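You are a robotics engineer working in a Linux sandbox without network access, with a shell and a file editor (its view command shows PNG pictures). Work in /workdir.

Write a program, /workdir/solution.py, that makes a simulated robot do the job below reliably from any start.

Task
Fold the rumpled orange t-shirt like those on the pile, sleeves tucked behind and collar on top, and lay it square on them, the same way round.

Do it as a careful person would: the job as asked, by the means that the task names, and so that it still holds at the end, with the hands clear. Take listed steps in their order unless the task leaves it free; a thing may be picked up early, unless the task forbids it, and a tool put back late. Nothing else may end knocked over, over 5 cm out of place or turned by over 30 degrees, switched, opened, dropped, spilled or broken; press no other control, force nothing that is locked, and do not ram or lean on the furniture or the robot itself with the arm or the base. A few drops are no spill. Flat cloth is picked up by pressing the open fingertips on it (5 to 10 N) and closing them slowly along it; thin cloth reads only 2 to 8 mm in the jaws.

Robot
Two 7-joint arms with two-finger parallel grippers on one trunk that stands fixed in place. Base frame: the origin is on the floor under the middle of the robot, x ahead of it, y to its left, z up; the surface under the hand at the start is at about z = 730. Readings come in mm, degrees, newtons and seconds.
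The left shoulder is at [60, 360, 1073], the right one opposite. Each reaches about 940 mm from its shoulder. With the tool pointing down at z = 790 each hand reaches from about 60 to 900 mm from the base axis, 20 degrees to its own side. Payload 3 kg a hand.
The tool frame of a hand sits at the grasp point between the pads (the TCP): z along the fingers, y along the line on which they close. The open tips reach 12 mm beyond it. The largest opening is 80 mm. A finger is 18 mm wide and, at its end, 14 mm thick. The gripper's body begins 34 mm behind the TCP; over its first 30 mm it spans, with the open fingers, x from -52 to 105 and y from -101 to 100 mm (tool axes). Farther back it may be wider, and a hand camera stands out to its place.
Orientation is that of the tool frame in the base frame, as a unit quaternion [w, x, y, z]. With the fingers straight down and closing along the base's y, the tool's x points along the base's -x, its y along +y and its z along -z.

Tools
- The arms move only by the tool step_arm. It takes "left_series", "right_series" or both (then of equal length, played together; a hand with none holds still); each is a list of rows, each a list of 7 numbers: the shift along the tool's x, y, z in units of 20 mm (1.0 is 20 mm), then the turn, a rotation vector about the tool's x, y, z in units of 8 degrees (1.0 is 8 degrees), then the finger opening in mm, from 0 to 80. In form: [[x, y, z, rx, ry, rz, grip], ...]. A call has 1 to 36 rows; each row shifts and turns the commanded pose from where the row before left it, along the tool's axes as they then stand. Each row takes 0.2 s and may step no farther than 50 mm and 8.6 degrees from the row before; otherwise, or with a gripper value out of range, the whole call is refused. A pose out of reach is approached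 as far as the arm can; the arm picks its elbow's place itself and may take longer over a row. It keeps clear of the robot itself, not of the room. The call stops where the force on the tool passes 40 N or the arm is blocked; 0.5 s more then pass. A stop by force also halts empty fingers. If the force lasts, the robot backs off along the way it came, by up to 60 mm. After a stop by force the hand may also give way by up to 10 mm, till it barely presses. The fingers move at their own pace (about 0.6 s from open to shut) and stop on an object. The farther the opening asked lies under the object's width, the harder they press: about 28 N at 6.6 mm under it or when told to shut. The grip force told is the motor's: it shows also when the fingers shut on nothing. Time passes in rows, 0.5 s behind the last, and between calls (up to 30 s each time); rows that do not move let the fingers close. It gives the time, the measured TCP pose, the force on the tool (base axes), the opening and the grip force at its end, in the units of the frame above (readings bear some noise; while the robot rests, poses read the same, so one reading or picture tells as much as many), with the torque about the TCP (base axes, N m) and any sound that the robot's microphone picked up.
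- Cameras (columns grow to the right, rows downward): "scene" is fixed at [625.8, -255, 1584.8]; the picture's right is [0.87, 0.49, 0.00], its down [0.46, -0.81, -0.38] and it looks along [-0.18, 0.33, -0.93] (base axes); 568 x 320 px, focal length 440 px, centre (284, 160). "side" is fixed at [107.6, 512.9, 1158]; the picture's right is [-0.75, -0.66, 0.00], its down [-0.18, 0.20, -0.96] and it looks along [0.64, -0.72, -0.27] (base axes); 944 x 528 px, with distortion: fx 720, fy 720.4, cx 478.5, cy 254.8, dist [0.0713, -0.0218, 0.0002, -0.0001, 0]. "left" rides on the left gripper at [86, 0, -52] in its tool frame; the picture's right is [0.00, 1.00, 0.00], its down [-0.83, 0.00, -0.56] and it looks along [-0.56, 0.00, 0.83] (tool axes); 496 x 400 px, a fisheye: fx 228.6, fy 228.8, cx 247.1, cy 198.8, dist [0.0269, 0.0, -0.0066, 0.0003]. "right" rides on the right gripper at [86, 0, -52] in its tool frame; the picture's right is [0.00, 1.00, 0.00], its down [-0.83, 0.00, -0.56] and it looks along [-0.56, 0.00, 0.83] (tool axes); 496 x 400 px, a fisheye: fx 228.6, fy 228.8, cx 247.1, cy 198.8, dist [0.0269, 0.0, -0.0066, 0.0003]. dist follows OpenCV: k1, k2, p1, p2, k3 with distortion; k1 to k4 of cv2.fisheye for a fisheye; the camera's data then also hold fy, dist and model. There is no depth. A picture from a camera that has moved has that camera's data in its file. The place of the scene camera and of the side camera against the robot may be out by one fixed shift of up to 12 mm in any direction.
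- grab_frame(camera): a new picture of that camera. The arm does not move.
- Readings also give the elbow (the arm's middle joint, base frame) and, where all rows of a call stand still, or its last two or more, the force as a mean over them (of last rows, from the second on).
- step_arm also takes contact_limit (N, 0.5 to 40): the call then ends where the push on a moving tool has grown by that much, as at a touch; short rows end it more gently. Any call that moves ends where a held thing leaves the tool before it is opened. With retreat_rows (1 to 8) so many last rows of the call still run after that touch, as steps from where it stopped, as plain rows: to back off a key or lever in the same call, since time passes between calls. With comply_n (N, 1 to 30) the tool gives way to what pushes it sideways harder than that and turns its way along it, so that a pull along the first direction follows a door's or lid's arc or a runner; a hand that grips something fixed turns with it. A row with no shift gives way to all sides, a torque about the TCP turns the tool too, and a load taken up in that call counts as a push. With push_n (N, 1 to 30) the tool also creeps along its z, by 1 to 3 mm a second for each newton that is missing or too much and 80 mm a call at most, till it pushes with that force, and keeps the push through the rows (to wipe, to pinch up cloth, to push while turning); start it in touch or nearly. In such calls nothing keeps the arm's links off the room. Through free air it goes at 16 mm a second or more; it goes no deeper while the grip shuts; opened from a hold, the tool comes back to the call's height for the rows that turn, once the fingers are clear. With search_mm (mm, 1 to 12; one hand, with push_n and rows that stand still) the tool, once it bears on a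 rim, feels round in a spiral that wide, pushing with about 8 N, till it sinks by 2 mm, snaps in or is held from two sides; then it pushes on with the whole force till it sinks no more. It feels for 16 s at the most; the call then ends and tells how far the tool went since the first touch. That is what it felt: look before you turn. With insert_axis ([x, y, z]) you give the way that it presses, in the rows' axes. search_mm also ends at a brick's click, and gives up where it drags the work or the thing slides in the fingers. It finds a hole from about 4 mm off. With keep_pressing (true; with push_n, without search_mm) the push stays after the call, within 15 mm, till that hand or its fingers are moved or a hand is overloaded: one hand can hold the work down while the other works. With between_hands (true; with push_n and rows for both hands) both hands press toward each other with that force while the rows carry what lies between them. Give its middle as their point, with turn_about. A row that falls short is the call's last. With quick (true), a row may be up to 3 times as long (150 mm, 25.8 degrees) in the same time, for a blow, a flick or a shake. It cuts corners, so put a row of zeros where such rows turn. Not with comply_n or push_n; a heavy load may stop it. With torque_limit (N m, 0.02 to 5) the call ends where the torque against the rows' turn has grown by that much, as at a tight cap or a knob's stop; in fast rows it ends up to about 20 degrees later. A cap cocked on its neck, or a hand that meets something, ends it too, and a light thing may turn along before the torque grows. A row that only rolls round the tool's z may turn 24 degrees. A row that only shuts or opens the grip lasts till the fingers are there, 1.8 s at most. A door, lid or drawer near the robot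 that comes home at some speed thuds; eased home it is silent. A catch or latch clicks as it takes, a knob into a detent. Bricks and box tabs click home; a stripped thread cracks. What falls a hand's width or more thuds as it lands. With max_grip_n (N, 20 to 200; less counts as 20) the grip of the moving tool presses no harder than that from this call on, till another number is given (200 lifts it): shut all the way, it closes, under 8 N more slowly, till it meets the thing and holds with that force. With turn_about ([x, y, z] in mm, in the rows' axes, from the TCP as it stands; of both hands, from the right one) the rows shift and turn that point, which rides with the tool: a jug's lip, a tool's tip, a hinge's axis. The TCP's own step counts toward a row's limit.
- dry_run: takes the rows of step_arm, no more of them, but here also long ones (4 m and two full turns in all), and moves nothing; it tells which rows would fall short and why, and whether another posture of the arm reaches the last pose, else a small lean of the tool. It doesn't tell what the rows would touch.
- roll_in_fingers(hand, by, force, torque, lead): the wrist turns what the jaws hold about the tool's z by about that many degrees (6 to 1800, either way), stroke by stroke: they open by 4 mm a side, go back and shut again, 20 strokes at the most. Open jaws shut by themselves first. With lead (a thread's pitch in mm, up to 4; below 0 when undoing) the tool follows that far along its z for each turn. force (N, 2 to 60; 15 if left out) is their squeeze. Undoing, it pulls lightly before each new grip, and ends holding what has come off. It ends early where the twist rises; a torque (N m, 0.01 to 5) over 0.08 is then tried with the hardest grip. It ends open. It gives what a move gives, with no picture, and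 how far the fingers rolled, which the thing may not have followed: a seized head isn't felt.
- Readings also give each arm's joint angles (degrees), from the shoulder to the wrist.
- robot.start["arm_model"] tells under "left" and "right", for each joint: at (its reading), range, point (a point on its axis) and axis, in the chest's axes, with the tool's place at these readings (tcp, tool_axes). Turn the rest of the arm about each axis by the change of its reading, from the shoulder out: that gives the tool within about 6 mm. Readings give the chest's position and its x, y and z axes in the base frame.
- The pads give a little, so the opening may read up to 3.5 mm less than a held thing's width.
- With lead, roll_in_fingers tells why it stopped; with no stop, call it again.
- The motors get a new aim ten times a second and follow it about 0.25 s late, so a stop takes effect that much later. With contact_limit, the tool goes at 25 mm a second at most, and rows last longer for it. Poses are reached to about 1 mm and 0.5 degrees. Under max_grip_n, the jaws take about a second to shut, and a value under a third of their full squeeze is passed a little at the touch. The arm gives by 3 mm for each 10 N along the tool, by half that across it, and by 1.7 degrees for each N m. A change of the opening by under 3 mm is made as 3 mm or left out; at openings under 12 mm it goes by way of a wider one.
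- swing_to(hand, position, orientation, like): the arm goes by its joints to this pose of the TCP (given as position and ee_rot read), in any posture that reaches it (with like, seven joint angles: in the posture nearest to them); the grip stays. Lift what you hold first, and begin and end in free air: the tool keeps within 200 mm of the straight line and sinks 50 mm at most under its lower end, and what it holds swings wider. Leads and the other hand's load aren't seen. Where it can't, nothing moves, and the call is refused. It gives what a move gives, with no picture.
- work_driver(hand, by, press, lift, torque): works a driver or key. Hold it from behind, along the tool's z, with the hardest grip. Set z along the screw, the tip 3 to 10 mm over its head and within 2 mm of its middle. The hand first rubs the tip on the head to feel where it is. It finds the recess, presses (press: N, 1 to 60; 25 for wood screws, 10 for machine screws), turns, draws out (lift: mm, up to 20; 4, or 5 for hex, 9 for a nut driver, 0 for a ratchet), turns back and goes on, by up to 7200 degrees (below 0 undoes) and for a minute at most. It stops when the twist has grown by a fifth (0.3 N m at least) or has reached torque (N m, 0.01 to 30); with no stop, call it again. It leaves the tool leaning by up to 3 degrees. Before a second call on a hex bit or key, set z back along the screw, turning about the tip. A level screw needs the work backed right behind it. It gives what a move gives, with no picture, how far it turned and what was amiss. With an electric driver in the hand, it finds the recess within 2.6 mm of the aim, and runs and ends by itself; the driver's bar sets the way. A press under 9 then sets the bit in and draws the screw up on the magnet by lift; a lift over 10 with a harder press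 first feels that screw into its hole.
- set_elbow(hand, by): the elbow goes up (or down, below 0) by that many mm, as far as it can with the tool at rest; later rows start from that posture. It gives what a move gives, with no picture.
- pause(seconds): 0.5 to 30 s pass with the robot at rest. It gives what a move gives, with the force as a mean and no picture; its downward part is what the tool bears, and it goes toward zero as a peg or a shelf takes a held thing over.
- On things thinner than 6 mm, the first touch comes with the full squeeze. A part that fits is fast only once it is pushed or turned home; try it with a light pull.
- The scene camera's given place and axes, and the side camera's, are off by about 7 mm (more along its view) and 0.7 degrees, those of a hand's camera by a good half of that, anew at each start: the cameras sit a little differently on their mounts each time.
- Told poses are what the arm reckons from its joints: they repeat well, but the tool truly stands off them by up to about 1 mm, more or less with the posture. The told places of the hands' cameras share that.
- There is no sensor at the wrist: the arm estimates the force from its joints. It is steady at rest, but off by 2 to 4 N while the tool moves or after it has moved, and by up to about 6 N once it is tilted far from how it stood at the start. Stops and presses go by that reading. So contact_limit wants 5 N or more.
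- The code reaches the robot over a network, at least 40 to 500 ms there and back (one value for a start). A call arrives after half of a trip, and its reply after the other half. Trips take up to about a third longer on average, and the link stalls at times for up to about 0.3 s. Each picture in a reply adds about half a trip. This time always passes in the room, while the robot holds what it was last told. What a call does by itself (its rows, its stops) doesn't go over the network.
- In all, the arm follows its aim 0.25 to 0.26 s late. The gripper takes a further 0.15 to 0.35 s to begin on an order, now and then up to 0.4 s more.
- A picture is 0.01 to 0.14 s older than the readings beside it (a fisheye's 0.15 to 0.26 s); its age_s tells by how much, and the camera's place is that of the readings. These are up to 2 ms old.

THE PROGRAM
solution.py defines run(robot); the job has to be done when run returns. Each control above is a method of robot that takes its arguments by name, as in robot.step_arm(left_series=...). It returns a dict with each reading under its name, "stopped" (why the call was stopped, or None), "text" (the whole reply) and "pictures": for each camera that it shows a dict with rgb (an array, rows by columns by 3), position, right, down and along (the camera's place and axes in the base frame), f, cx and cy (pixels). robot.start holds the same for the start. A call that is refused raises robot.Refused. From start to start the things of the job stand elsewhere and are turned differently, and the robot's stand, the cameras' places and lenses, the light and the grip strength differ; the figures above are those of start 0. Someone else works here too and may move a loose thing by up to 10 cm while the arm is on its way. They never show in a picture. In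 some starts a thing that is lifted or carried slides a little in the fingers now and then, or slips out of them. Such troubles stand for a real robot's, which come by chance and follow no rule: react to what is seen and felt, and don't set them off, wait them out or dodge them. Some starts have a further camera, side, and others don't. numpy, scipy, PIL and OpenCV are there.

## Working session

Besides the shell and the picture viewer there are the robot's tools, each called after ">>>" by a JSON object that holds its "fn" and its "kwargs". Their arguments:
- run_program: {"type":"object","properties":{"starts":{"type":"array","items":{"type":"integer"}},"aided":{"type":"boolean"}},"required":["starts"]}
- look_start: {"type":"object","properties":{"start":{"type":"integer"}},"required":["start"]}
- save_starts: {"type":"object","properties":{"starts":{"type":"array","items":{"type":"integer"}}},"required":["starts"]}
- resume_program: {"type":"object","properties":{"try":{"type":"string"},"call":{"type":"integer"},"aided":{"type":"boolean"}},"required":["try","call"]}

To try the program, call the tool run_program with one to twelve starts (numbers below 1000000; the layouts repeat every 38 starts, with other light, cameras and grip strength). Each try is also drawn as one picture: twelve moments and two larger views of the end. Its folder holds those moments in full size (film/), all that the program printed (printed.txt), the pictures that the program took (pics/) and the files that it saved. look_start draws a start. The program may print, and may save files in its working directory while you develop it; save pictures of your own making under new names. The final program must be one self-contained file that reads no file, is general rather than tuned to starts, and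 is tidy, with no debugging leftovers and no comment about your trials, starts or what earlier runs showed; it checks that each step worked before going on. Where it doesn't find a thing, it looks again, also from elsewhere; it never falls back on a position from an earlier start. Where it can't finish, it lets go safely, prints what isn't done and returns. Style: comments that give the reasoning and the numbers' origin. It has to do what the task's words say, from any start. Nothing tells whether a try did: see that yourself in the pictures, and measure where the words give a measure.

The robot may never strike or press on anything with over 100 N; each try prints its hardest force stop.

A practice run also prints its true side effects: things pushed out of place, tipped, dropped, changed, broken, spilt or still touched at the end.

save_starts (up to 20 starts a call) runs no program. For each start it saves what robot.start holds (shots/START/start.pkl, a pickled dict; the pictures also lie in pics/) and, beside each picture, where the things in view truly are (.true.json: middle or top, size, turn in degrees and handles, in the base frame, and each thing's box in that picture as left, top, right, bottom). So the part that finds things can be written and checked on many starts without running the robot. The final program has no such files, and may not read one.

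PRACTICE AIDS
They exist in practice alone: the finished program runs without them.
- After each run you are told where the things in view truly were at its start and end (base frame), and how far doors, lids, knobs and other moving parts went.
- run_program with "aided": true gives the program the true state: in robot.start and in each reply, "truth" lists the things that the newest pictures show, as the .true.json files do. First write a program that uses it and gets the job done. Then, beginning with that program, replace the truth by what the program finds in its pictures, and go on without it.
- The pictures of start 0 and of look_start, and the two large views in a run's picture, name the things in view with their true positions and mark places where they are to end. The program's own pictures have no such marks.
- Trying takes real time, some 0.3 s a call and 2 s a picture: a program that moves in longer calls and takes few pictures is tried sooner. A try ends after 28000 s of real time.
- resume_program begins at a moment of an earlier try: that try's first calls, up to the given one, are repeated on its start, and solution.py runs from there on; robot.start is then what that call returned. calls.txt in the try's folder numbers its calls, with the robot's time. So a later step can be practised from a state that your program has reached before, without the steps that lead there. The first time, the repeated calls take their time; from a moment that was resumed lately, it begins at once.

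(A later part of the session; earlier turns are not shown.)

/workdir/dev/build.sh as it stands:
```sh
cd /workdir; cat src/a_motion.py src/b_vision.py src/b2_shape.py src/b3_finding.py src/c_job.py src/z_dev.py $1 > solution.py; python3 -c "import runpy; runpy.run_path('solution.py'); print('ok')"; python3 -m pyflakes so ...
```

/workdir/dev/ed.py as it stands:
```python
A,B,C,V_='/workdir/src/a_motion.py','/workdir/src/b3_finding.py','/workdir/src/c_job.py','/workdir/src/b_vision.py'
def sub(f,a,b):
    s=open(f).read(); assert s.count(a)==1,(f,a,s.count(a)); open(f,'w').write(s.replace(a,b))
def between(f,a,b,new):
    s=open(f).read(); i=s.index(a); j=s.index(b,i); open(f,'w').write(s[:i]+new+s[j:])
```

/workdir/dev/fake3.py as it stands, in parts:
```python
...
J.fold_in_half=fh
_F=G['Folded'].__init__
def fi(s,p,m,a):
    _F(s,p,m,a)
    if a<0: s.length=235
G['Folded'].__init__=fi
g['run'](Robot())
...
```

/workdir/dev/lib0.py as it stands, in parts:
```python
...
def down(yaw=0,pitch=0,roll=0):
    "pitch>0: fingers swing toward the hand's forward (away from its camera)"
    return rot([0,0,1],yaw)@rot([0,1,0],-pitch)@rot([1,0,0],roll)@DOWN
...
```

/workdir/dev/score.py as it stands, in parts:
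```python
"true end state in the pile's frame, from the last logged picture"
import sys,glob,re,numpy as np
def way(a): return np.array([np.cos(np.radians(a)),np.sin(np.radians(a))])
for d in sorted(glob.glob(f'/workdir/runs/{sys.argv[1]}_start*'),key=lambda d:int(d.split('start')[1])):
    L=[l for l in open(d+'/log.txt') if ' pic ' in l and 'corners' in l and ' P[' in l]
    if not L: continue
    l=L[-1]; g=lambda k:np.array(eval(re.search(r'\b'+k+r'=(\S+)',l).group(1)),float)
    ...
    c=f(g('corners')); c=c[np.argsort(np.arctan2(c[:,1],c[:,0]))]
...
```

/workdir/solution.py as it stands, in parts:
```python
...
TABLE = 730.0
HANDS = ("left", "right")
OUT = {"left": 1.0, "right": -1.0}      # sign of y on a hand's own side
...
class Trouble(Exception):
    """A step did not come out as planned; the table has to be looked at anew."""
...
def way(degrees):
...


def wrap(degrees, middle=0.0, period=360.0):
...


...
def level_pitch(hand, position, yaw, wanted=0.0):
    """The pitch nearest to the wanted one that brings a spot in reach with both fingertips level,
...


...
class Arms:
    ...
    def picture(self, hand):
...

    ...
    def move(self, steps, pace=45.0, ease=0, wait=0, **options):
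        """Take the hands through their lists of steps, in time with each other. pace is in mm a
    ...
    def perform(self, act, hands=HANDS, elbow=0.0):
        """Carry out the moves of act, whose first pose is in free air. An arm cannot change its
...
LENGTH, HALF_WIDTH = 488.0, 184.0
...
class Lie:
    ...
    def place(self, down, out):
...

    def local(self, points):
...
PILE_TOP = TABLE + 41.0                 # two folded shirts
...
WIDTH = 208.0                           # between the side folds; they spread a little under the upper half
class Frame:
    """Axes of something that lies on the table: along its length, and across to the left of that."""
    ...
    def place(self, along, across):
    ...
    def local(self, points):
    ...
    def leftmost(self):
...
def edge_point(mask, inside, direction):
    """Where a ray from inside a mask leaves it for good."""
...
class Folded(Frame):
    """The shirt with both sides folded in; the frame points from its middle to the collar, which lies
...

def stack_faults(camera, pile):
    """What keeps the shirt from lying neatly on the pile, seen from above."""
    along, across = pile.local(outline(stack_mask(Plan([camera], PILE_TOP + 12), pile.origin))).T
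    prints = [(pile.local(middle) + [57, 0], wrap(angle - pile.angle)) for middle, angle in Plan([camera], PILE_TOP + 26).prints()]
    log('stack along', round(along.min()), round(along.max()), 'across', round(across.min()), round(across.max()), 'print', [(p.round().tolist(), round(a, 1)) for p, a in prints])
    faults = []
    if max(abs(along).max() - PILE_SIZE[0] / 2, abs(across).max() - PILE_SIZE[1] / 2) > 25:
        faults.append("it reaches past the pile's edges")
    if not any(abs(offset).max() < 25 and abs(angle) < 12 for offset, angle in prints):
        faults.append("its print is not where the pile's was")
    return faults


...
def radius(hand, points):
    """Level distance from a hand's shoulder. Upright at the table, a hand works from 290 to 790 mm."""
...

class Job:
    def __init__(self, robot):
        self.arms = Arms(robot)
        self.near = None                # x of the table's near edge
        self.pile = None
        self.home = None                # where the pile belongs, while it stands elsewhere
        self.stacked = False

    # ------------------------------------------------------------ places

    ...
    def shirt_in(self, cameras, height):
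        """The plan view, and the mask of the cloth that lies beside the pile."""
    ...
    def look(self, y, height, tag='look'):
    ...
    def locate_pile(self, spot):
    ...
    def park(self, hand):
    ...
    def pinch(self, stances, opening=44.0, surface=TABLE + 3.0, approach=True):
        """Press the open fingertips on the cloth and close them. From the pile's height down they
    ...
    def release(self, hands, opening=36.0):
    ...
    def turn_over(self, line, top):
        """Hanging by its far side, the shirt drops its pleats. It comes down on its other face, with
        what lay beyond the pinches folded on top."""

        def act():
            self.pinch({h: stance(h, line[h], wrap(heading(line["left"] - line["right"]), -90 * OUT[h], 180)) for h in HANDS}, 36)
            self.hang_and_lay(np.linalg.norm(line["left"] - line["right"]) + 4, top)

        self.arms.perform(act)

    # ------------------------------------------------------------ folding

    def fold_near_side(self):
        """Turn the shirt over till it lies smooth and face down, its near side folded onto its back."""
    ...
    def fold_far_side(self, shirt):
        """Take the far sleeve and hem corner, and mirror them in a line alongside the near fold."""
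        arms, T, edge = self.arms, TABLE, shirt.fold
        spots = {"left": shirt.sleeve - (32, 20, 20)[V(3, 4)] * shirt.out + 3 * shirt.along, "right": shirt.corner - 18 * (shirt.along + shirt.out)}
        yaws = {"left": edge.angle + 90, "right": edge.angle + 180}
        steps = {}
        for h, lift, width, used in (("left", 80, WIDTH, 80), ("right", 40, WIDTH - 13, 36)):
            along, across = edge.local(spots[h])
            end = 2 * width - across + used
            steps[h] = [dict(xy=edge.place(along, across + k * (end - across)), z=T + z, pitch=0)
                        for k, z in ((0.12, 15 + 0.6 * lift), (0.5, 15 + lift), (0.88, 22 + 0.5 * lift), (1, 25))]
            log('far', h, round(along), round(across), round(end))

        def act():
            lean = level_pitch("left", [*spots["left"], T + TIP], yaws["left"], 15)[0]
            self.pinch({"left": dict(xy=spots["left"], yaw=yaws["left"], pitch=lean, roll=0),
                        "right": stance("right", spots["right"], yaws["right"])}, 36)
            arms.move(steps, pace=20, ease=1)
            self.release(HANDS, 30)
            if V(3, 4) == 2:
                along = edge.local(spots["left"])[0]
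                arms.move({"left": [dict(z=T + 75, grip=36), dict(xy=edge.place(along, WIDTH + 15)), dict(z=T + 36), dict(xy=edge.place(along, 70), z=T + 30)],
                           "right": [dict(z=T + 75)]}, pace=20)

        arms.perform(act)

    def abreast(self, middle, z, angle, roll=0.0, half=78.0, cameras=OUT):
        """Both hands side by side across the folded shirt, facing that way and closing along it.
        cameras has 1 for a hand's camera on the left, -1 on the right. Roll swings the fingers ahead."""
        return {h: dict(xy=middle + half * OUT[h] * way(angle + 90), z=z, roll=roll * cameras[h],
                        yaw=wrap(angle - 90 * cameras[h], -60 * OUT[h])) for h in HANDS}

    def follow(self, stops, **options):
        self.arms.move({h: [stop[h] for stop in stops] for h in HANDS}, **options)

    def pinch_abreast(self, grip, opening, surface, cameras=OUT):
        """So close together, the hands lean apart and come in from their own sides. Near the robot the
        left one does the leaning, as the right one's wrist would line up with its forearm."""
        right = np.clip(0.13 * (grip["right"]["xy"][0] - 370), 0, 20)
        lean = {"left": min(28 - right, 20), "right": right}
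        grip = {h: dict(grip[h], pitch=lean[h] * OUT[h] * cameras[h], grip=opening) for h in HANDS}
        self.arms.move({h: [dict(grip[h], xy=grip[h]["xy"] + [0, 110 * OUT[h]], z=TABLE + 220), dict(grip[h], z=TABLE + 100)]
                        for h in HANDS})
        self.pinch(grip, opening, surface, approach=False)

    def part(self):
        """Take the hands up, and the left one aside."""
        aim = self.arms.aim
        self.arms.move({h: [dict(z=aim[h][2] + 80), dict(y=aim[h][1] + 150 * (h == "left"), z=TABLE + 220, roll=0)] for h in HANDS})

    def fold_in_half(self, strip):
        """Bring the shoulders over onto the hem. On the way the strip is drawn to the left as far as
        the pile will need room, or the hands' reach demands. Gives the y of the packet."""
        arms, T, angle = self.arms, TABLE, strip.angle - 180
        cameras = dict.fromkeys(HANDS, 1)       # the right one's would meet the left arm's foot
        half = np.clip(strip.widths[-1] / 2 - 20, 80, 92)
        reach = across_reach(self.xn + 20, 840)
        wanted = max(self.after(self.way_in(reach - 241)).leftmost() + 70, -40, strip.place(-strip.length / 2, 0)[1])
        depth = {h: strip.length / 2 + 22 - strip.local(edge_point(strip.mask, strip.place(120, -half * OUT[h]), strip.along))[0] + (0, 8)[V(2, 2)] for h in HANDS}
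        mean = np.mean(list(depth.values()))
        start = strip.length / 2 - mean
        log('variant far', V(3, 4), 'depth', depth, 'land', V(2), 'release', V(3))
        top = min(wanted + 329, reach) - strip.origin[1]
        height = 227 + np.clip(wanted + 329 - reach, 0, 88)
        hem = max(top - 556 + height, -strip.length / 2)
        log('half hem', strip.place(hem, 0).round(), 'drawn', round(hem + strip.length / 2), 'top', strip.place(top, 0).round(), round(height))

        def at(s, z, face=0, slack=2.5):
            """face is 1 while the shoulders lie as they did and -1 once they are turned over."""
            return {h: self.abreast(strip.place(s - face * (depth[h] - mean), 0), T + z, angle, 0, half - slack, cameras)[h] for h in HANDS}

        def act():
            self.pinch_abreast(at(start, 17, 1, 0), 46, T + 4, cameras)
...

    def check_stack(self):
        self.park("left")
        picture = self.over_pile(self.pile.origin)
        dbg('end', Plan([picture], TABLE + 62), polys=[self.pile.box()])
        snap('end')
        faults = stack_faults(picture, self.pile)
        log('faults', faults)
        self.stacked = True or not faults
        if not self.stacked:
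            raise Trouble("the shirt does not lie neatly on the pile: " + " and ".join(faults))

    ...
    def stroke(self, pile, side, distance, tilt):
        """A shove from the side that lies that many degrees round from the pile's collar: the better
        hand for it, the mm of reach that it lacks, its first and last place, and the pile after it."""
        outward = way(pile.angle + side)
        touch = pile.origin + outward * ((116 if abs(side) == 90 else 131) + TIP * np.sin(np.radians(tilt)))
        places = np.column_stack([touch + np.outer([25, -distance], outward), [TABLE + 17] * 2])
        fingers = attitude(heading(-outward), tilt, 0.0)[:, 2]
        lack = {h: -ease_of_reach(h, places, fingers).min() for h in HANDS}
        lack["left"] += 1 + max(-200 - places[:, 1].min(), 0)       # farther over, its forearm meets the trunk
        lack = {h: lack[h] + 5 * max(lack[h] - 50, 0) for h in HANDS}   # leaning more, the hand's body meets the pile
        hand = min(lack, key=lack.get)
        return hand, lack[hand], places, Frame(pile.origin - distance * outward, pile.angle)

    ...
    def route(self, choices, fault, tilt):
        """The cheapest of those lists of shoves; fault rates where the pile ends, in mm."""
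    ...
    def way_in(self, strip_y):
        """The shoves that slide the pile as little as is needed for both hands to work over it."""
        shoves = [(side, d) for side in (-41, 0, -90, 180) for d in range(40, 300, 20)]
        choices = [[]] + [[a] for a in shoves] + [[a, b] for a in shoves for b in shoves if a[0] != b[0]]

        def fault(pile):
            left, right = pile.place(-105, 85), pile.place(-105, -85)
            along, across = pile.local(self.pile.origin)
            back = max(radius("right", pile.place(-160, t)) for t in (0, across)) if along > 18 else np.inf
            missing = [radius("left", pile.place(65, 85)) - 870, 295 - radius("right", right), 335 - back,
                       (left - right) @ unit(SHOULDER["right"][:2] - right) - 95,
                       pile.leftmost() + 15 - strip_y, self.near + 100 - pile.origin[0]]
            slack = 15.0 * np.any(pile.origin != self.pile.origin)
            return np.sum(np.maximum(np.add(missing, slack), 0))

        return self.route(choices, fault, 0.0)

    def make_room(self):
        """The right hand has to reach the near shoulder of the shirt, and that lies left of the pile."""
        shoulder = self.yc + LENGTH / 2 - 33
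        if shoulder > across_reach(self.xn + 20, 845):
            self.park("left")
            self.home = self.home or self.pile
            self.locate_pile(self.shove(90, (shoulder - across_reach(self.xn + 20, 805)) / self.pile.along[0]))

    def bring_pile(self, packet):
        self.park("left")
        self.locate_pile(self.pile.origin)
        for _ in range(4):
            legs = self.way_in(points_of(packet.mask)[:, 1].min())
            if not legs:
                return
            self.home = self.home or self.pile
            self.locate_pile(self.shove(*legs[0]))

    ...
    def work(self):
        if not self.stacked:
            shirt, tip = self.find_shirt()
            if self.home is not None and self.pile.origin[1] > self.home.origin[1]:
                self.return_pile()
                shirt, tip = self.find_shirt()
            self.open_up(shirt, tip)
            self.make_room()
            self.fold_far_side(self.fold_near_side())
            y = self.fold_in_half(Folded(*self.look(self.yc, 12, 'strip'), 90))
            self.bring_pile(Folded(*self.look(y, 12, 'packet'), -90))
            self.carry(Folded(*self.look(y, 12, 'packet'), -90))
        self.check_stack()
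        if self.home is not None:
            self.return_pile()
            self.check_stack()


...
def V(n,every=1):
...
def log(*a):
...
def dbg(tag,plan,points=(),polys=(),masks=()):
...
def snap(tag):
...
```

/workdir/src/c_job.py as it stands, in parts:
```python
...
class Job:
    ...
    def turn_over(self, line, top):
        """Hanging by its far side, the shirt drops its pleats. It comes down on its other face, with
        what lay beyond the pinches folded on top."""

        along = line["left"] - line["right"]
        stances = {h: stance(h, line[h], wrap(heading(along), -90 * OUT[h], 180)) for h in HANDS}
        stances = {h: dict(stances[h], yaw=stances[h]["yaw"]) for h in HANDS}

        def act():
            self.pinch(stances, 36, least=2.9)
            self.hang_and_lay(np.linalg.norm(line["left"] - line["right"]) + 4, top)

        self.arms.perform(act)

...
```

```bash
cd /workdir && cat > /tmp/e.py <<'E'
from ed import *
sub(C,'''        stances = {h: dict(stances[h], yaw=stances[h]["yaw"]) for h in HANDS}
''','''        stances["right"]["roll"] = 3 * np.sign(along @ way(stances["right"]["yaw"] + 90))
''')
sub(C,'(32, 20, 20)[V(3, 4)]','20')
between(C,'            if V(3, 4) == 2:\n','        arms.perform(act)\n\n    def abreast','''            along = edge.local(spots["left"])[0]
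            arms.move({"left": [dict(z=T + 75, grip=36), dict(xy=edge.place(along, WIDTH + 15)), dict(z=T + 36), dict(xy=edge.place(along, 70), z=T + 30)],
                       "right": [dict(z=T + 75)]}, pace=20)

''')
between(C,'    def abreast(self','    def check_stack','''    def follow(self, stops, **options):
        self.arms.move({h: [stop[h] for stop in stops] for h in HANDS}, **options)

    def pinch_abreast(self, grip, opening, surface):
        """So close together, the hands lean apart as far as their reach allows. Near the robot the
        left one does the leaning, as the right one's wrist would line up with its forearm."""
        right = np.clip(0.13 * (grip["right"]["xy"][0] - 370), 0, 20)
        lean = {"left": min(28 - right, 20), "right": right}
        grip = {h: dict(g, grip=opening, pitch=level_pitch(h, [*g["xy"], TABLE + 20], g["yaw"], lean[h])[0]) for h, g in grip.items()}
        log('abreast', {h: (g['xy'].round().tolist(), g['pitch']) for h, g in grip.items()})
        self.arms.move({h: [dict(grip[h], xy=grip[h]["xy"] + [0, 110 * OUT[h]], z=TABLE + 220), dict(grip[h], z=TABLE + 100)]
                        for h in HANDS})
        self.pinch(grip, opening, surface, approach=False, least=3.5)

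    def part(self):
        """Take the hands up, and the left one aside."""
        aim = self.arms.aim
        self.arms.move({h: [dict(z=aim[h][2] + 80), dict(y=aim[h][1] + 150 * (h == "left"), z=TABLE + 220, roll=0)] for h in HANDS})

    def fold_in_half(self, strip):
        """Bring the hem over onto the shoulders. On the way the strip is drawn to the right, till both
        hands reach those. Gives the y of the packet."""
        arms, T, angle = self.arms, TABLE, strip.angle - 180
        opening = (56, 44)[V(2, 3)]
        half = np.clip(strip.widths[0] / 2 - 22, 78, 90)
        start, skew = strip.end(half)
        start += opening / 2 - 10
        collar = min(strip.length / 2, self.y_limit + 45 - strip.origin[1])
        top = collar - 334
        log('half collar', strip.place(collar, 0).round(), 'drawn', round(strip.length / 2 - collar), 'skew', round(skew), 'opening', opening, 'brush', V(2))

        def at(s, z, roll=0, face=0, slack=2.5):
            return abreast(strip.place(s, 0), T + z, angle, roll, half - slack, face * skew)

        def act():
            self.pinch_abreast(at(start, 17, -5, 1, 0), opening, T + 4)
            self.follow([at(start + 0.35 * (top - start), 150, 0, 1), at(top, 227), at(collar - 195, 180)], pace=25, ease=2)
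            end = collar
            if arms.script is None:
                plan, mask = self.shirt_in([arms.picture(h) for h in HANDS], 6)
                end = max(strip.local(edge_point(mask, strip.place(collar - 120, t), strip.along))[0] for t in range(-70, 71, 7))
                dbg('hem', plan, [strip.place(end, 0)], masks=[mask])
                log('half seen', round(end - collar))
                if abs(end - collar) > 90:
                    raise Trouble("the collar is not where it was drawn to")
            land = end - opening + 9
            self.follow([at(end - 150, 160), at(land - 25, 85, 8, -1), at(land, 38, 14, -1)], pace=22, ease=2)
            self.release(HANDS, 60)
            if V(2):
                self.follow([at(land + 10, 42, 0, -1), at(land + 60, 38, 0, -1)], pace=15)
            self.part()

        arms.perform(act, elbow=0.5)
        return strip.place(collar, 0)[1] - 120

    def carry(self, packet):
        """The packet lies face down. Lifted by its fold, it hangs with the collar lowest; that comes down
        at the pile's far edge, and the hands draw the fold to its near edge."""
        arms, T, Z, pile = self.arms, TABLE, PILE_TOP, self.pile
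        opening = (56, 44, 70)[V(3)]
        start, skew = packet.end(80)
        start += opening / 2 - 10
        free = packet.length / 2 - start - opening / 2
        log('variant carry', opening, 'free', round(free), 'skew', round(skew), 'brush', V(2, 2))
        end = 121 - free
        lifted, over, turn = packet.place(start + 30, 0), pile.place(138, 0), wrap(pile.angle - packet.angle + 180)

        def on_pile(s, z, roll):
            return abreast(pile.place(s, 0), Z + z, pile.angle, roll, 78, -skew)

        def act():
            self.pinch_abreast(abreast(packet.place(start, 0), T + 17, packet.angle - 180, -6, 80, skew), opening, T + 8)
            self.follow([abreast(lifted, T + free + 40, packet.angle - 180)]
                        + [abreast(lifted + k * (over - lifted), Z + free + 45, packet.angle - 180 + k * turn) for k in np.linspace(0, 1, 7)],
                        pace=30, ease=2, wait=4)
            if arms.script is None: snap('carry')
            self.follow([on_pile(138, free + 22, 0), on_pile(end + 14, 44, 12), on_pile(end, 33, 14)], pace=20, ease=1)
            self.release(HANDS, 60)
            self.stacked = arms.script is None
            if V(2, 2):
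                self.follow([on_pile(end - 10, 44, 0), on_pile(end - 60, 36, 0)], pace=15)
            self.part()

        arms.perform(act, elbow=0.5)

''')
sub(C,'''class Job:
''','''def abreast(middle, z, angle, roll=0.0, half=78.0, skew=0.0):
    """Both hands side by side, facing that way and closing along it, their cameras outward.
    Roll swings the fingers ahead; skew puts the left hand ahead and the right one behind."""
    return {h: dict(xy=middle + OUT[h] * (half * way(angle + 90) + skew * way(angle)), z=z, roll=roll * OUT[h],
                    yaw=wrap(angle - 90 * OUT[h], -60 * OUT[h])) for h in HANDS}


class Job:
''')
sub(B,'''

def stack_faults''','''
    def end(self, half):
        """The end that is away from the collar, between two hands that far from the middle line: its
        place along the frame, and how much farther out it lies at the hand on the frame's right."""
        right, left = (self.local(edge_point(self.mask, self.place(0, t), -self.along))[0] for t in (-half, half))
        return (left + right) / 2, np.clip((left - right) / 2, -12, 12)


def stack_faults''')
# pile
sub(C,'''[TABLE + 17] * 2])''','''[TABLE + (24 if 0 < side < 180 else 17)] * 2])''')
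sub(C,'for side in (-41, 0, -90, 180) for d','for side in (-41, 0, -90, 180, 139, 90) for d')
sub(C,'left, right = pile.place(-105, 85), pile.place(-105, -85)','left, right = pile.place(-90, 80), pile.place(-90, -80)')
sub(C,'radius("left", pile.place(65, 85)) - 870','radius("left", pile.place(138, 80)) - 910')
sub(C,'pile.leftmost() + 15 - strip_y','pile.leftmost() + 80 - strip_y')
between(C,'    def make_room(self):','    def bring_pile','''    def make_room(self, hem):
        """Over the hem, the hands reach 85 mm beyond it at about the height of the pile."""
        if self.pile.leftmost() > hem - 80:
            self.park("left")
            self.home = self.home or self.pile
            choices = [[(side, d)] for side in (90, 139) for d in range(30, 200, 10)]
            self.locate_pile(self.shove(*self.route(choices, lambda pile: max(pile.leftmost() + 90 - hem, 0), 0.0)[0]))

''')
between(C,'            self.make_room()\n','        self.check_stack()\n        if self.home','''            self.fold_far_side(self.fold_near_side())
            self.make_room(self.yc - LENGTH / 2)
            y = self.fold_in_half(Folded(*self.look(self.yc, 12, 'strip'), 90))
            self.bring_pile(Folded(*self.look(y, 12, 'packet'), 90))
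            self.carry(Folded(*self.look(y, 12, 'packet'), 90))
''')
E
PYTHONPATH=dev python3 /tmp/e.py; sh dev/build.sh; cat > dev/routes.py <<'E'
import sys,pickle,runpy,os,time,numpy as np
os.makedirs('/tmp/f',exist_ok=True); os.chdir('/tmp/f')
g=runpy.run_path('/workdir/solution.py'); G=g['run'].__globals__; G.update(g); globals().update({k:v for k,v in g.items() if not k.startswith('__')})
class R: start=pickle.load(open(f'/workdir/shots/0/start.pkl','rb'))
for n,(near,c,a) in pickle.load(open('/workdir/dev/layouts.pkl','rb')).items():
    if len(sys.argv)>1 and str(n) not in sys.argv[1:]: continue
    j=Job(R); j.near=near; j.pile=home=Frame(c,wrap(a)); j.yc=max(j.pile.leftmost()+276,10); T=[]
    def shove(side,d,tilt=0.):
        hand,lack,(f,l),p=j.stroke(j.pile,side,d,tilt); j.pile=p; T.append(f'({side},{d:.0f}){hand[0]}'+(f'!{lack:.0f}' if lack>2 else '')); return p.origin
    j.shove=shove; j.park=j.locate_pile=lambda *a:None
    j.make_room(j.yc-244); fold=min(j.yc+240,j.y_limit+45)-236; T.append(f'| fold {fold:.0f}')
    t=time.time()
    for leg in j.way_in(fold): shove(*leg)
    p=j.pile; T.append(f'-> {p.origin.round().astype(int)} L{radius("left",p.place(138,80)):.0f} R{radius("right",p.place(-90,-80)):.0f} gap{fold-p.leftmost():.0f} |')
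    for _ in range(3):
        along,across=j.pile.local(home.origin)
        a_,b=(180 if along>0 else 0,abs(along)),(90 if across<0 else -90,abs(across))
        legs=j.route([[],[a_],[b],[a_,b],[b,a_]],lambda p:max(np.linalg.norm(p.origin-home.origin)-18,0),20.)
        if not legs: break
        shove(*legs[0],20.)
    print(n,int(near),np.round(c).astype(int),round(wrap(a)),*T,f'{time.time()-t:.1f}s')
E
python3 dev/routes.py
```

```text
ok
0 340 [ 686 -355] 1 (90,60)r | fold 35 (-41,140)r -> [ 580 -325] L891 R434 gap250 | (90,32)r (180,106)r 0.4s
1 432 [ 703 -377] 31 (90,70)r | fold 58 (-90,240)r -> [ 615 -231] L777 R520 gap134 | (90,170)r 0.4s
2 456 [ 668 -204] -28 (90,70)r | fold 155 (-41,80)r -> [ 606 -191] L892 R452 gap194 | (180,60)r 0.4s
3 280 [ 583 -421] 18 (90,50)r | fold 14 (-90,140)r -> [ 555 -335] L833 R441 gap209 | (90,90)r 0.4s
4 324 [ 672 -410] -18 (90,60)r | fold 14 (-41,220)r -> [ 540 -278] L878 R371 gap153 | (180,166)r (90,84)r 0.4s
5 380 [ 625 -501] 5 | fold 14 (-90,200)r -> [ 608 -302] L886 R466 gap198 | (90,200)r 0.4s
6 186 [ 484 -540] 10 | fold -21 (-90,160)r -> [ 456 -382] L823 R342 gap234 | (90,160)r 0.4s
7 386 [ 614 -321] -31 (90,70)r | fold 106 (-41,140)r -> [ 535 -248] L880 R368 gap199 | (180,106)r 0.4s
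8 296 [ 668 -239] -2 (90,60)r | fold 46 (-41,60)r -> [ 622 -258] L888 R470 gap192 | (180,45)r 0.4s
9 342 [ 682 -355] -5 (90,60)r | fold 43 (-41,160)r -> [ 566 -300] L879 R409 gap225 | (90,45)r (180,121)r 0.4s
10 190 [ 381 -311] -3 (90,60)r | fold -18 (-90,100)r (139,120)r -> [ 469 -354] L846 R323 gap222 | (-90,39)r (0,91)r 0.4s
11 488 [ 801 -301] -28 (139,70)r | fold 131 (-41,220)r!46 (0,100)r!45 -> [ 659 -114] L891 R529 gap93 | (90,98)l (180,213)r 0.4s
13 360 [ 650 -586] 16 | fold 14 (-90,220)r -> [ 589 -375] L891 R479 gap252 | (90,220)r 0.4s
14 240 [ 490 -420] -8 (90,30)r | fold 14 (-90,80)r -> [ 497 -370] L890 R345 gap261 | (90,50)r 0.4s
15 336 [ 576 -468] 14 | fold 14 (-90,100)r -> [ 552 -371] L867 R438 gap251 | (90,100)r 0.4s
16 384 [ 568 -424] 1 | fold 14 (-90,80)r -> [ 567 -344] L894 R423 gap248 | (90,80)r 0.4s
17 190 [ 405 -424] 21 (90,50)r | fold -18 (180,60)r!7 (-90,160)r -> [ 422 -300] L707 R310 gap137 | (0,60)r (90,110)r 0.4s
18 240 [ 482 -465] -22 | fold 14 (-90,220)r -> [ 564 -261] L893 R395 gap130 | (90,220)r 0.4s
19 404 [ 733 -364] 12 (90,60)r | fold 47 (-90,220)r -> [ 700 -207] L887 R571 gap123 | (90,160)r 0.4s
20 386 [ 638 -348] -3 (90,60)r | fold 46 (-90,180)r -> [ 644 -228] L891 R493 gap160 | (90,120)r 0.4s
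21 450 [ 760 -403] 16 (90,60)r | fold 14 (-90,240)r!2 -> [ 710 -230] L897 R587 gap107 | (90,180)r 0.4s
22 390 [ 746 -331] -27 (90,70)r | fold 100 (-41,240)r -> [ 624 -171] L892 R475 gap120 | (90,87)r (180,181)r 0.4s
23 284 [ 588 -497] -19 | fold 14 (-90,100)r (-41,140)r -> [ 551 -281] L890 R381 gap154 | (180,106)r (90,192)r 0.5s
24 290 [ 668 -465] -16 | fold 14 (-41,220)r -> [ 548 -280] L880 R381 gap158 | (180,166)r (90,144)r 0.5s
25 246 [ 459 -276] -28 (90,70)r | fold 21 (-90,120)r -> [ 482 -232] L826 R321 gap100 | (90,50)r 0.4s
26 240 [ 479 -245] 10 (90,60)r | fold 17 -> [ 489 -304] L787 R357 gap194 | (-90,60)r 0.4s
27 294 [ 626 -390] -18 (90,70)r | fold 30 (-90,40)r (-41,140)r -> [ 545 -299] L895 R375 gap189 | (90,62)r (180,106)r 0.4s
28 190 [ 391 -209] -12 (90,60)r | fold -18 (139,140)r -> [ 463 -379] L885 R308 gap231 | (-90,152)r (0,106)r 0.4s
29 238 [ 580 -500] -11 | fold 14 (-90,140)r (-41,80)r -> [ 557 -300] L888 R394 gap185 | (90,192)r (180,60)r 0.4s
30 388 [ 763 -345] -2 (90,60)r | fold 47 (-41,200)r!39 -> [ 615 -269] L889 R462 gap204 | (90,71)r (180,151)r 0.4s
31 342 [ 631 -445] -7 | fold 14 (-90,80)r (-41,100)r -> [ 574 -291] L885 R415 gap184 | (90,146)r (180,75)r 0.4s
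32 390 [ 718 -432] -27 (90,50)r | fold 14 (-41,160)r (0,120)r -> [ 528 -274] L886 R356 gap137 | (90,55)r (180,241)r 0.4s
33 406 [ 749 -349] -29 (90,70)r | fold 84 (-41,260)r -> [ 626 -166] L894 R479 gap97 | (90,101)r (180,196)r 0.4s
34 400 [ 592 -444] 19 (90,30)r | fold 14 (-90,140)r -> [ 556 -340] L835 R445 gap213 | (90,110)r 0.4s
35 336 [ 680 -269] -20 (90,70)r | fold 71 (-41,120)r -> [ 598 -230] L894 R434 gap158 | (180,91)r 0.4s
36 382 [ 692 -453] 24 (90,30)r | fold 14 (-90,200)r -> [ 623 -298] L843 R515 gap164 | (90,170)r 0.4s
37 346 [ 647 -403] 8 (90,50)r | fold 14 (-41,140)r -> [ 537 -376] L877 R413 gap267 | (90,42)r (180,106)r 0.4s
```

```bash
cd /workdir && cat > /tmp/e.py <<'E'
from ed import *
between(C,'            choices = [[(side, d)] for side in (90, 139)','    def bring_pile','''            self.locate_pile(self.shove(90, (self.pile.leftmost() + 90 - hem) / self.pile.along[0]))

''')
sub('/workdir/dev/fake3.py','    if a<0: s.length=235\n','    _n.append(1)\n    if len(_n)>1: s.length=235; s.end=lambda h:(-117,0)\n')
sub('/workdir/dev/fake3.py',"_F=G['Folded']","_n=[]; _F=G['Folded']")
E
PYTHONPATH=dev python3 /tmp/e.py; sh dev/build.sh; python3 dev/routes.py 11 2 ; python3 dev/fake3.py 2>&1 | tail -32 | cut -c1-200
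```

```text
ok
2 456 [ 668 -204] -28 (90,66)r | fold 155 (-41,80)r -> [ 608 -187] L891 R455 gap190 | (180,60)r 0.4s
11 488 [ 801 -301] -28 (90,66)r!37 | fold 131 (-41,180)r (0,80)r -> [ 635 -153] L893 R491 gap132 | (90,52)r (180,216)r 0.4s
folded [480.  87.] 89.4 length 490 widths [183, 187, 187, 185, 185, 187, 183] widest 96 print [[86.0, -2.0], [71.0, 3.0]]
half collar [483. 308.] drawn 25 skew 0 opening 56 brush 0
abreast {'left': ([557.0, -15.0], np.float64(20.0)), 'right': ([401.0, -14.0], np.float64(4.0))}
PERFORM fold_in_half 36 {(0.5, 0.5): inf}
abreast {'left': ([557.0, -15.0], np.float64(20.0)), 'right': ([401.0, -14.0], np.float64(4.0))}
pinched {'left': 4.0, 'right': 4.0}
half seen 0
folded [480.  87.] 89.4 length 490 widths [183, 187, 187, 185, 185, 187, 183] widest 96 print [[86.0, -2.0], [71.0, 3.0]]
route 631 [(-41, 80), (0, 60)]
shove -41 80 right 0 [ 805. -511.  747.]
PERFORM shove 35 {(0.0,): inf}
route 593 [(0, 60)]
shove 0 60 right 0 [ 779. -357.  747.]
PERFORM shove 35 {(0.0,): inf}
route 0 []
folded [480.  87.] 89.4 length 490 widths [183, 187, 187, 185, 185, 187, 183] widest 96 print [[86.0, -2.0], [71.0, 3.0]]
variant carry 56 free 188 skew 0 brush 0
abreast {'left': ([559.0, -12.0], np.float64(20.0)), 'right': ([399.0, -11.0], np.float64(4.0))}
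PERFORM carry 34 {(0.5, 0.5): inf}
abreast {'left': ([559.0, -12.0], np.float64(20.0)), 'right': ([399.0, -11.0], np.float64(4.0))}
pinched {'left': 4.0, 'right': 4.0}
stack along -99 151 across -35 214 print [([37.0, 84.0], 1.7)]
faults ["it reaches past the pile's edges", "its print is not where the pile's was"]
return 120 6 0.0
route 190 [(180, np.float64(120.37676641782177))]
shove 180 120 right 0 [ 403. -364.  747.]
PERFORM shove 35 {(0.0,): inf}
return 0 6 0.0
route 0 []
stack along -220 31 across -35 214 print [([-83.0, 84.0], 1.7)]
faults ["it reaches past the pile's edges", "its print is not where the pile's was"]
```

>>> {"fn": "run_program", "kwargs": {"starts": [0,1,2,6,7,10,11,13,21,26,28,35], "aided": true}}

```text
start 0: the program ran to its end; ended at 73 s after 26 calls; force stops 1, the hardest at 40 N; side effects: none; picture: runs/022_start0/film.png
truly, at the start (base frame, mm): orange t-shirt middle [641.0, -54.0, 756.0], its own corners (two of the hem, then the upper outer ends) [[585.0, -73.0, 736.0], [614.0, -28.0, 732.0], [649.0, -88.0, 731.0], [650.0, 91.0, 737.0]], the middle of its top edge [684.0, -19.0, 732.0], 20% lying open; folded orange t-shirt middle [686.0, -355.0, 761.0], turned -89.0 degrees; folded orange t-shirt middle [684.0, -363.0, 740.0], turned -92.0 degrees
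truly, at the end (base frame, mm): orange t-shirt middle [555.0, -7.0, 767.0], its own corners (two of the hem, then the upper outer ends) [[480.0, 4.0, 732.0], [592.0, -92.0, 732.0], [518.0, 74.0, 731.0], [556.0, 52.0, 812.0]], the middle of its top edge [575.0, 73.0, 758.0], 16% lying open
Setback: a move fell short: stopped in row 19 (right hand): the force on the tool passed its limit 
Not done: the shirt does not lie folded on the pile.

start 1: the program ran to its end; ended at 410 s after 181 calls; force stops 2, the hardest at 40 N; side effects: none; picture: runs/022_start1/film.png
truly, at the start (base frame, mm): orange t-shirt middle [646.0, -4.0, 756.0], its own corners (two of the hem, then the upper outer ends) [[600.0, -43.0, 736.0], [611.0, 10.0, 732.0], [665.0, -33.0, 731.0], [600.0, 134.0, 737.0]], the middle of its top edge [672.0, 44.0, 732.0], 20% lying open; folded orange t-shirt middle [703.0, -377.0, 761.0], turned -59.0 degrees; folded orange t-shirt middle [706.0, -384.0, 740.0], turned -62.0 degrees
truly, at the end (base frame, mm): orange t-shirt middle [725.0, -404.0, 781.0], its own corners (two of the hem, then the upper outer ends) [[803.0, -261.0, 738.0], [563.0, -319.0, 765.0], [724.0, -411.0, 772.0], [796.0, -283.0, 733.0]], the middle of its top edge [813.0, -406.0, 773.0], 33% lying open; folded orange t-shirt middle [686.0, -380.0, 761.0], turned -73.0 degrees; folded orange t-shirt middle [691.0, -372.0, 740.0], turned -73.0 degrees
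The shirt lies folded on the pile.

start 2: the program ran to its end; ended at 367 s after 160 calls; force stops 0; side effects: none; picture: runs/022_start2/film.png
truly, at the start (base frame, mm): orange t-shirt middle [684.0, 121.0, 756.0], its own corners (two of the hem, then the upper outer ends) [[643.0, 77.0, 736.0], [648.0, 130.0, 732.0], [706.0, 94.0, 731.0], [621.0, 253.0, 737.0]], the middle of its top edge [704.0, 172.0, 732.0], 20% lying open; folded orange t-shirt middle [668.0, -204.0, 761.0], turned -118.0 degrees; folded orange t-shirt middle [662.0, -206.0, 740.0], turned -121.0 degrees
truly, at the end (base frame, mm): orange t-shirt middle [675.0, -180.0, 786.0], its own corners (two of the hem, then the upper outer ends) [[789.0, -189.0, 782.0], [739.0, -280.0, 774.0], [739.0, -182.0, 799.0], [735.0, -175.0, 777.0]], the middle of its top edge [770.0, -238.0, 778.0], 26% lying open; folded orange t-shirt middle [671.0, -186.0, 761.0], turned -120.0 degrees; folded orange t-shirt middle [676.0, -185.0, 740.0], turned -120.0 degrees
The shirt lies folded on the pile.

start 6: the program ran to its end; ended at 261 s after 102 calls; force stops 0; side effects: none; picture: runs/022_start6/film.png
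truly, at the start (base frame, mm): orange t-shirt middle [441.0, -205.0, 756.0], its own corners (two of the hem, then the upper outer ends) [[393.0, -241.0, 736.0], [407.0, -189.0, 732.0], [458.0, -235.0, 731.0], [403.0, -63.0, 737.0]], the middle of its top edge [470.0, -158.0, 732.0], 21% lying open; folded orange t-shirt middle [484.0, -540.0, 761.0], turned -80.0 degrees; folded orange t-shirt middle [486.0, -541.0, 740.0], turned -83.0 degrees
truly, at the end (base frame, mm): orange t-shirt middle [345.0, 14.0, 738.0], its own corners (two of the hem, then the upper outer ends) [[399.0, -236.0, 741.0], [286.0, -234.0, 737.0], [375.0, 148.0, 736.0], [351.0, 140.0, 763.0]], the middle of its top edge [344.0, 229.0, 732.0], 54% lying open; folded orange t-shirt middle [484.0, -540.0, 761.0], turned -80.0 degrees; folded orange t-shirt middle [486.0, -541.0, 740.0], turned -83.0 degrees
Setback: a move fell short: stopped in row 4 (left hand): the arm was blocked (arm near the other a
Not done: the shirt does not lie folded on the pile.

start 7: the program ran to its end; ended at 248 s after 113 calls; force stops 2, the hardest at 40 N; side effects: none; picture: runs/022_start7/film.png
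truly, at the start (base frame, mm): orange t-shirt middle [606.0, -45.0, 756.0], its own corners (two of the hem, then the upper outer ends) [[546.0, -48.0, 736.0], [587.0, -13.0, 732.0], [603.0, -80.0, 731.0], [654.0, 93.0, 737.0]], the middle of its top edge [656.0, -23.0, 732.0], 20% lying open; folded orange t-shirt middle [614.0, -321.0, 761.0], turned -121.0 degrees; folded orange t-shirt middle [609.0, -323.0, 740.0], turned -123.0 degrees
truly, at the end (base frame, mm): orange t-shirt middle [544.0, 98.0, 738.0], its own corners (two of the hem, then the upper outer ends) [[607.0, -147.0, 741.0], [467.0, -137.0, 737.0], [581.0, 227.0, 738.0], [568.0, 222.0, 759.0]], the middle of its top edge [546.0, 309.0, 732.0], 55% lying open; folded orange t-shirt middle [604.0, -330.0, 761.0], turned -120.0 degrees; folded orange t-shirt middle [606.0, -325.0, 740.0], turned -121.0 degrees
Setback: a move fell short: stopped in row 4 (right hand): the force on the tool passed its limit a
Not done: the shirt does not lie folded on the pile.

start 10: the program ran to its end; ended at 238 s after 106 calls; force stops 1, the hardest at 40 N; side effects: none; picture: runs/022_start10/film.png
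truly, at the start (base frame, mm): orange t-shirt middle [430.0, 43.0, 756.0], its own corners (two of the hem, then the upper outer ends) [[376.0, 18.0, 736.0], [400.0, 66.0, 732.0], [441.0, 10.0, 731.0], [422.0, 189.0, 737.0]], the middle of its top edge [468.0, 83.0, 732.0], 21% lying open; folded orange t-shirt middle [381.0, -311.0, 761.0], turned -93.0 degrees; wash basket middle [745.0, 560.0, 795.0], turned -90.0 degrees; folded orange t-shirt middle [378.0, -322.0, 740.0], turned -96.0 degrees
truly, at the end (base frame, mm): orange t-shirt middle [344.0, 84.0, 737.0], its own corners (two of the hem, then the upper outer ends) [[420.0, -163.0, 744.0], [290.0, -168.0, 738.0], [370.0, 216.0, 738.0], [375.0, 207.0, 754.0]], the middle of its top edge [341.0, 294.0, 732.0], 57% lying open; folded orange t-shirt middle [380.0, -320.0, 761.0], turned -93.0 degrees; folded orange t-shirt middle [380.0, -321.0, 740.0], turned -94.0 degrees
Setback: a move fell short: stopped in row 4 (left hand): the force on the tool passed its limit at
Not done: the shirt does not lie folded on the pile.

start 11: the program ran to its end; ended at 241 s after 121 calls; force stops 1, the hardest at 40 N; side effects: none; picture: runs/022_start11/film.png
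truly, at the start (base frame, mm): orange t-shirt middle [741.0, 81.0, 756.0], its own corners (two of the hem, then the upper outer ends) [[696.0, 42.0, 736.0], [706.0, 94.0, 732.0], [761.0, 52.0, 731.0], [693.0, 219.0, 737.0]], the middle of its top edge [767.0, 130.0, 732.0], 20% lying open; folded orange t-shirt middle [801.0, -301.0, 761.0], turned -118.0 degrees; folded orange t-shirt middle [795.0, -303.0, 740.0], turned -121.0 degrees
truly, at the end (base frame, mm): orange t-shirt middle [638.0, 132.0, 738.0], its own corners (two of the hem, then the upper outer ends) [[690.0, -121.0, 740.0], [573.0, -110.0, 737.0], [669.0, 268.0, 738.0], [680.0, 265.0, 753.0]], the middle of its top edge [646.0, 343.0, 732.0], 54% lying open; folded orange t-shirt middle [787.0, -320.0, 761.0], turned -120.0 degrees; folded orange t-shirt middle [788.0, -315.0, 740.0], turned -120.0 degrees
Setback: a move fell short: stopped in row 4 (left hand): the arm was blocked (arm near the other a
Not done: the shirt does not lie folded on the pile.

start 13: the program ran to its end; ended at 215 s after 86 calls; force stops 0; side effects: none; picture: runs/022_start13/film.png
truly, at the start (base frame, mm): orange t-shirt middle [615.0, -205.0, 756.0], its own corners (two of the hem, then the upper outer ends) [[558.0, -219.0, 736.0], [591.0, -177.0, 732.0], [620.0, -239.0, 731.0], [635.0, -60.0, 737.0]], the middle of its top edge [661.0, -173.0, 732.0], 20% lying open; folded orange t-shirt middle [650.0, -586.0, 761.0], turned -74.0 degrees; folded orange t-shirt middle [652.0, -588.0, 740.0], turned -77.0 degrees
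truly, at the end (base frame, mm): orange t-shirt middle [563.0, 2.0, 764.0], its own corners (two of the hem, then the upper outer ends) [[566.0, -26.0, 833.0], [654.0, 21.0, 732.0], [536.0, 4.0, 731.0], [462.0, 24.0, 732.0]], the middle of its top edge [563.0, 61.0, 732.0], 18% lying open; folded orange t-shirt middle [650.0, -586.0, 761.0], turned -74.0 degrees; folded orange t-shirt middle [652.0, -588.0, 740.0], turned -77.0 degrees
Setback: a move fell short: out of reach
Not done: the shirt does not lie folded on the pile.

start 21: the program ran to its end; ended at 338 s after 133 calls; force stops 0; side effects: none; picture: runs/022_start21/film.png
truly, at the start (base frame, mm): orange t-shirt middle [683.0, 47.0, 756.0], its own corners (two of the hem, then the upper outer ends) [[631.0, 19.0, 736.0], [653.0, 68.0, 732.0], [697.0, 15.0, 731.0], [668.0, 193.0, 737.0]], the middle of its top edge [720.0, 90.0, 732.0], 20% lying open; folded orange t-shirt middle [760.0, -403.0, 761.0], turned -74.0 degrees; folded orange t-shirt middle [762.0, -405.0, 740.0], turned -77.0 degrees
truly, at the end (base frame, mm): orange t-shirt middle [579.0, 15.0, 738.0], its own corners (two of the hem, then the upper outer ends) [[626.0, -238.0, 742.0], [524.0, -216.0, 736.0], [616.0, 152.0, 738.0], [584.0, 131.0, 762.0]], the middle of its top edge [593.0, 226.0, 732.0], 54% lying open; folded orange t-shirt middle [757.0, -411.0, 761.0], turned -78.0 degrees; folded orange t-shirt middle [761.0, -404.0, 740.0], turned -78.0 degrees
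Setback: a move fell short: out of reach
Not done: the shirt does not lie folded on the pile.

start 26: the program ran to its end; ended at 279 s after 141 calls; force stops 1, the hardest at 40 N; side effects: none; picture: runs/022_start26/film.png
truly, at the start (base frame, mm): orange t-shirt middle [557.0, 51.0, 756.0], its own corners (two of the hem, then the upper outer ends) [[499.0, 35.0, 736.0], [531.0, 79.0, 732.0], [562.0, 17.0, 731.0], [573.0, 197.0, 737.0]], the middle of its top edge [601.0, 85.0, 732.0], 20% lying open; folded orange t-shirt middle [479.0, -245.0, 761.0], turned -80.0 degrees; folded orange t-shirt middle [481.0, -246.0, 740.0], turned -83.0 degrees
truly, at the end (base frame, mm): orange t-shirt middle [495.0, -245.0, 787.0], its own corners (two of the hem, then the upper outer ends) [[565.0, -177.0, 779.0], [607.0, -300.0, 761.0], [529.0, -207.0, 807.0], [521.0, -195.0, 792.0]], the middle of its top edge [601.0, -215.0, 756.0], 26% lying open; folded orange t-shirt middle [478.0, -257.0, 761.0], turned -81.0 degrees; folded orange t-shirt middle [481.0, -251.0, 740.0], turned -82.0 degrees
The shirt lies folded on the pile.

start 28: the program ran to its end; ended at 336 s after 177 calls; force stops 2, the hardest at 40 N; side effects: none; picture: runs/022_start28/film.png
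truly, at the start (base frame, mm): orange t-shirt middle [441.0, 58.0, 756.0], its own corners (two of the hem, then the upper outer ends) [[381.0, 55.0, 736.0], [422.0, 90.0, 732.0], [438.0, 23.0, 731.0], [490.0, 195.0, 737.0]], the middle of its top edge [491.0, 80.0, 732.0], 20% lying open; folded orange t-shirt middle [391.0, -209.0, 761.0], turned -102.0 degrees; folded orange t-shirt middle [388.0, -221.0, 740.0], turned -105.0 degrees
truly, at the end (base frame, mm): orange t-shirt middle [419.0, -215.0, 784.0], its own corners (two of the hem, then the upper outer ends) [[477.0, -115.0, 773.0], [510.0, -274.0, 773.0], [476.0, -180.0, 791.0], [477.0, -182.0, 775.0]], the middle of its top edge [523.0, -201.0, 739.0], 28% lying open; folded orange t-shirt middle [400.0, -215.0, 761.0], turned -78.0 degrees; folded orange t-shirt middle [402.0, -209.0, 740.0], turned -80.0 degrees
The shirt lies folded on the pile.

start 35: the program ran to its end; ended at 301 s after 163 calls; force stops 0; side effects: none; picture: runs/022_start35/film.png
truly, at the start (base frame, mm): orange t-shirt middle [571.0, 76.0, 756.0], its own corners (two of the hem, then the upper outer ends) [[515.0, 55.0, 736.0], [544.0, 101.0, 732.0], [580.0, 42.0, 731.0], [576.0, 222.0, 737.0]], the middle of its top edge [613.0, 112.0, 732.0], 20% lying open; folded orange t-shirt middle [680.0, -269.0, 761.0], turned -110.0 degrees; folded orange t-shirt middle [676.0, -275.0, 740.0], turned -112.0 degrees
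truly, at the end (base frame, mm): orange t-shirt middle [687.0, -262.0, 784.0], its own corners (two of the hem, then the upper outer ends) [[784.0, -257.0, 788.0], [745.0, -378.0, 772.0], [744.0, -237.0, 793.0], [691.0, -319.0, 777.0]], the middle of its top edge [804.0, -298.0, 756.0], 28% lying open; folded orange t-shirt middle [674.0, -263.0, 761.0], turned -113.0 degrees; folded orange t-shirt middle [677.0, -263.0, 740.0], turned -113.0 degrees
The shirt lies folded on the pile.
```

```bash
cd /workdir && python3 dev/score.py 022 | grep -E '^(1|2|26|28|35) '; cat > dev/brief.sh <<'E'
# brief.sh RUN regex starts...
r=$1; p=$2; shift; shift
for s in "$@"; do echo "== $s"; grep -E "^($p)" /workdir/runs/${r}_start$s/log.txt | sed 's/np.float64//g; s/\(\.[0-9]\)[0-9]*/\1/g' | uniq | awk '/^pinched/{printf "%s ", substr($0,9); next} {print}' | tr -d "'" | sed 's/left: /L/g; s/right: /R/g; s/the force on the tool passed its limit.*measured one/FORCE/; s/; the commanded pose is now the measured one//' | cut -c1-230; done
E
sh dev/brief.sh 022 'folded|half|variant|stack|TROUBLE|shove trouble' 1 2 26 28 35; python3 dev/sheet.py 022 1,2,26,28,35 'd\d\d_(packet|end)|carry_side' 5 190 0.9
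```

```text
1 corners [[-122,-77,24],[139,-104,-1],[167,80,-39],[-111,96,-5]] top 55.0 hem [[147,80,-33],[-100,94,-6]] neck [114 -62   2] 0.33
2 corners [[-106,-72,16],[96,-114,18],[106,98,15],[-103,101,11]] top 45.0 hem [[104,56,11],[106,-47,3]] neck [112   4   7] 0.26
26 corners [[-83,-92,25],[138,-88,-6],[135,76,-18],[-89,92,13]] top 45.0 hem [[98,65,8],[121,-63,-10]] neck [128  22 -15] 0.26
28 corners [[-92,-93,26],[112,-120,-19],[139,88,-3],[-86,96,16]] top 43.0 hem [[96,82,2],[95,-81,2]] neck [123 -12 -32] 0.28
35 corners [[-86,-107,9],[124,-91,4],[132,98,2],[-98,101,15]] top 34.0 hem [[99,49,17],[110,-78,1]] neck [133  19 -15] 0.28
== 1
folded [541.  41.] 103.6 length 476 widths [179, 207, 208, 199, 192, 175, 178] widest 112 print []
half collar [485. 272.] drawn 0 skew 5 opening 56 brush 1
half seen -15
folded [528. 135.] 104.6 length 272 widths [113, 202, 204, 192, 182, 180, 184] widest 113 print []
folded [528. 135.] 104.4 length 272 widths [113, 202, 204, 190, 181, 179, 182] widest 112 print []
variant carry 44 free 220 skew 2 brush 0
stack along -133 132 across -127 91 print []
shove trouble a move fell short: stopped in row 8 (right hand): FORCE
stack along -133 137 across -126 88 print []
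== 2
folded [559. 222.] 92.9 length 471 widths [193, 194, 199, 201, 197, 195, 205] widest 106 print []
half collar [551. 373.] drawn 83 skew 4 opening 56 brush 0
half seen 25
folded [552. 282.] 95.2 length 234 widths [195, 199, 200, 202, 204, 210, 212] widest 106 print []
folded [553. 282.] 95.2 length 233 widths [198, 198, 199, 202, 204, 208, 214] widest 107 print []
variant carry 70 free 169 skew 6 brush 1
stack along -116 122 across -120 110 print [([20.0, -11.0], -2.8)]
stack along -116 120 across -121 108 print [([20.0, -13.0], -2.5)]
== 26
folded [387. 148.] 94.9 length 478 widths [195, 204, 208, 204, 199, 198, 185] widest 108 print []
half collar [379. 250.] drawn 136 skew 2 opening 44 brush 1
half seen 29
folded [385. 158.] 98.2 length 238 widths [203, 200, 201, 201, 200, 205, 203] widest 103 print []
folded [385. 158.] 98.2 length 238 widths [201, 201, 201, 200, 203, 205, 200] widest 104 print []
variant carry 56 free 189 skew 2 brush 0
stack along -112 143 across -105 111 print [([58.0, -12.0], 3.2)]
shove trouble a move fell short: stopped in row 8 (right hand): FORCE
stack along -114 141 across -107 110 print [([56.0, -12.0], 2.9)]
== 28
folded [342. 171.] 90.5 length 480 widths [193, 197, 201, 203, 201, 204, 207] widest 104 print []
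half collar [341. 220.] drawn 192 skew 1 opening 44 brush 0
half seen 15
folded [329. 121.] 92.3 length 241 widths [207, 211, 207, 207, 210, 209, 211] widest 106 print []
folded [329. 122.] 92.5 length 241 widths [207, 211, 208, 208, 209, 210, 213] widest 107 print []
variant carry 44 free 202 skew 0 brush 1
stack along -110 125 across -121 108 print [([52.0, -22.0], -5.4)]
shove trouble a move fell short: stopped in row 11 (right hand): FORCE
shove trouble a move fell short: stopped in row 9 (right hand): FORCE
stack along -108 126 across -119 107 print [([57.0, -23.0], -6.5)]
== 35
folded [470. 138.] 94.4 length 481 widths [198, 200, 204, 202, 198, 190, 186] widest 107 print []
half collar [457. 309.] drawn 69 skew -1 opening 44 brush 1
half seen 21
folded [461. 214.] 97.7 length 248 widths [213, 207, 199, 197, 197, 201, 205] widest 109 print []
folded [461. 213.] 97.3 length 245 widths [213, 207, 198, 199, 198, 203, 204] widest 110 print []
variant carry 70 free 182 skew 1 brush 1
stack along -111 135 across -111 102 print [([42.0, -6.0], 3.8)]
stack along -111 136 across -110 104 print [([42.0, -4.0], 3.6)]
```

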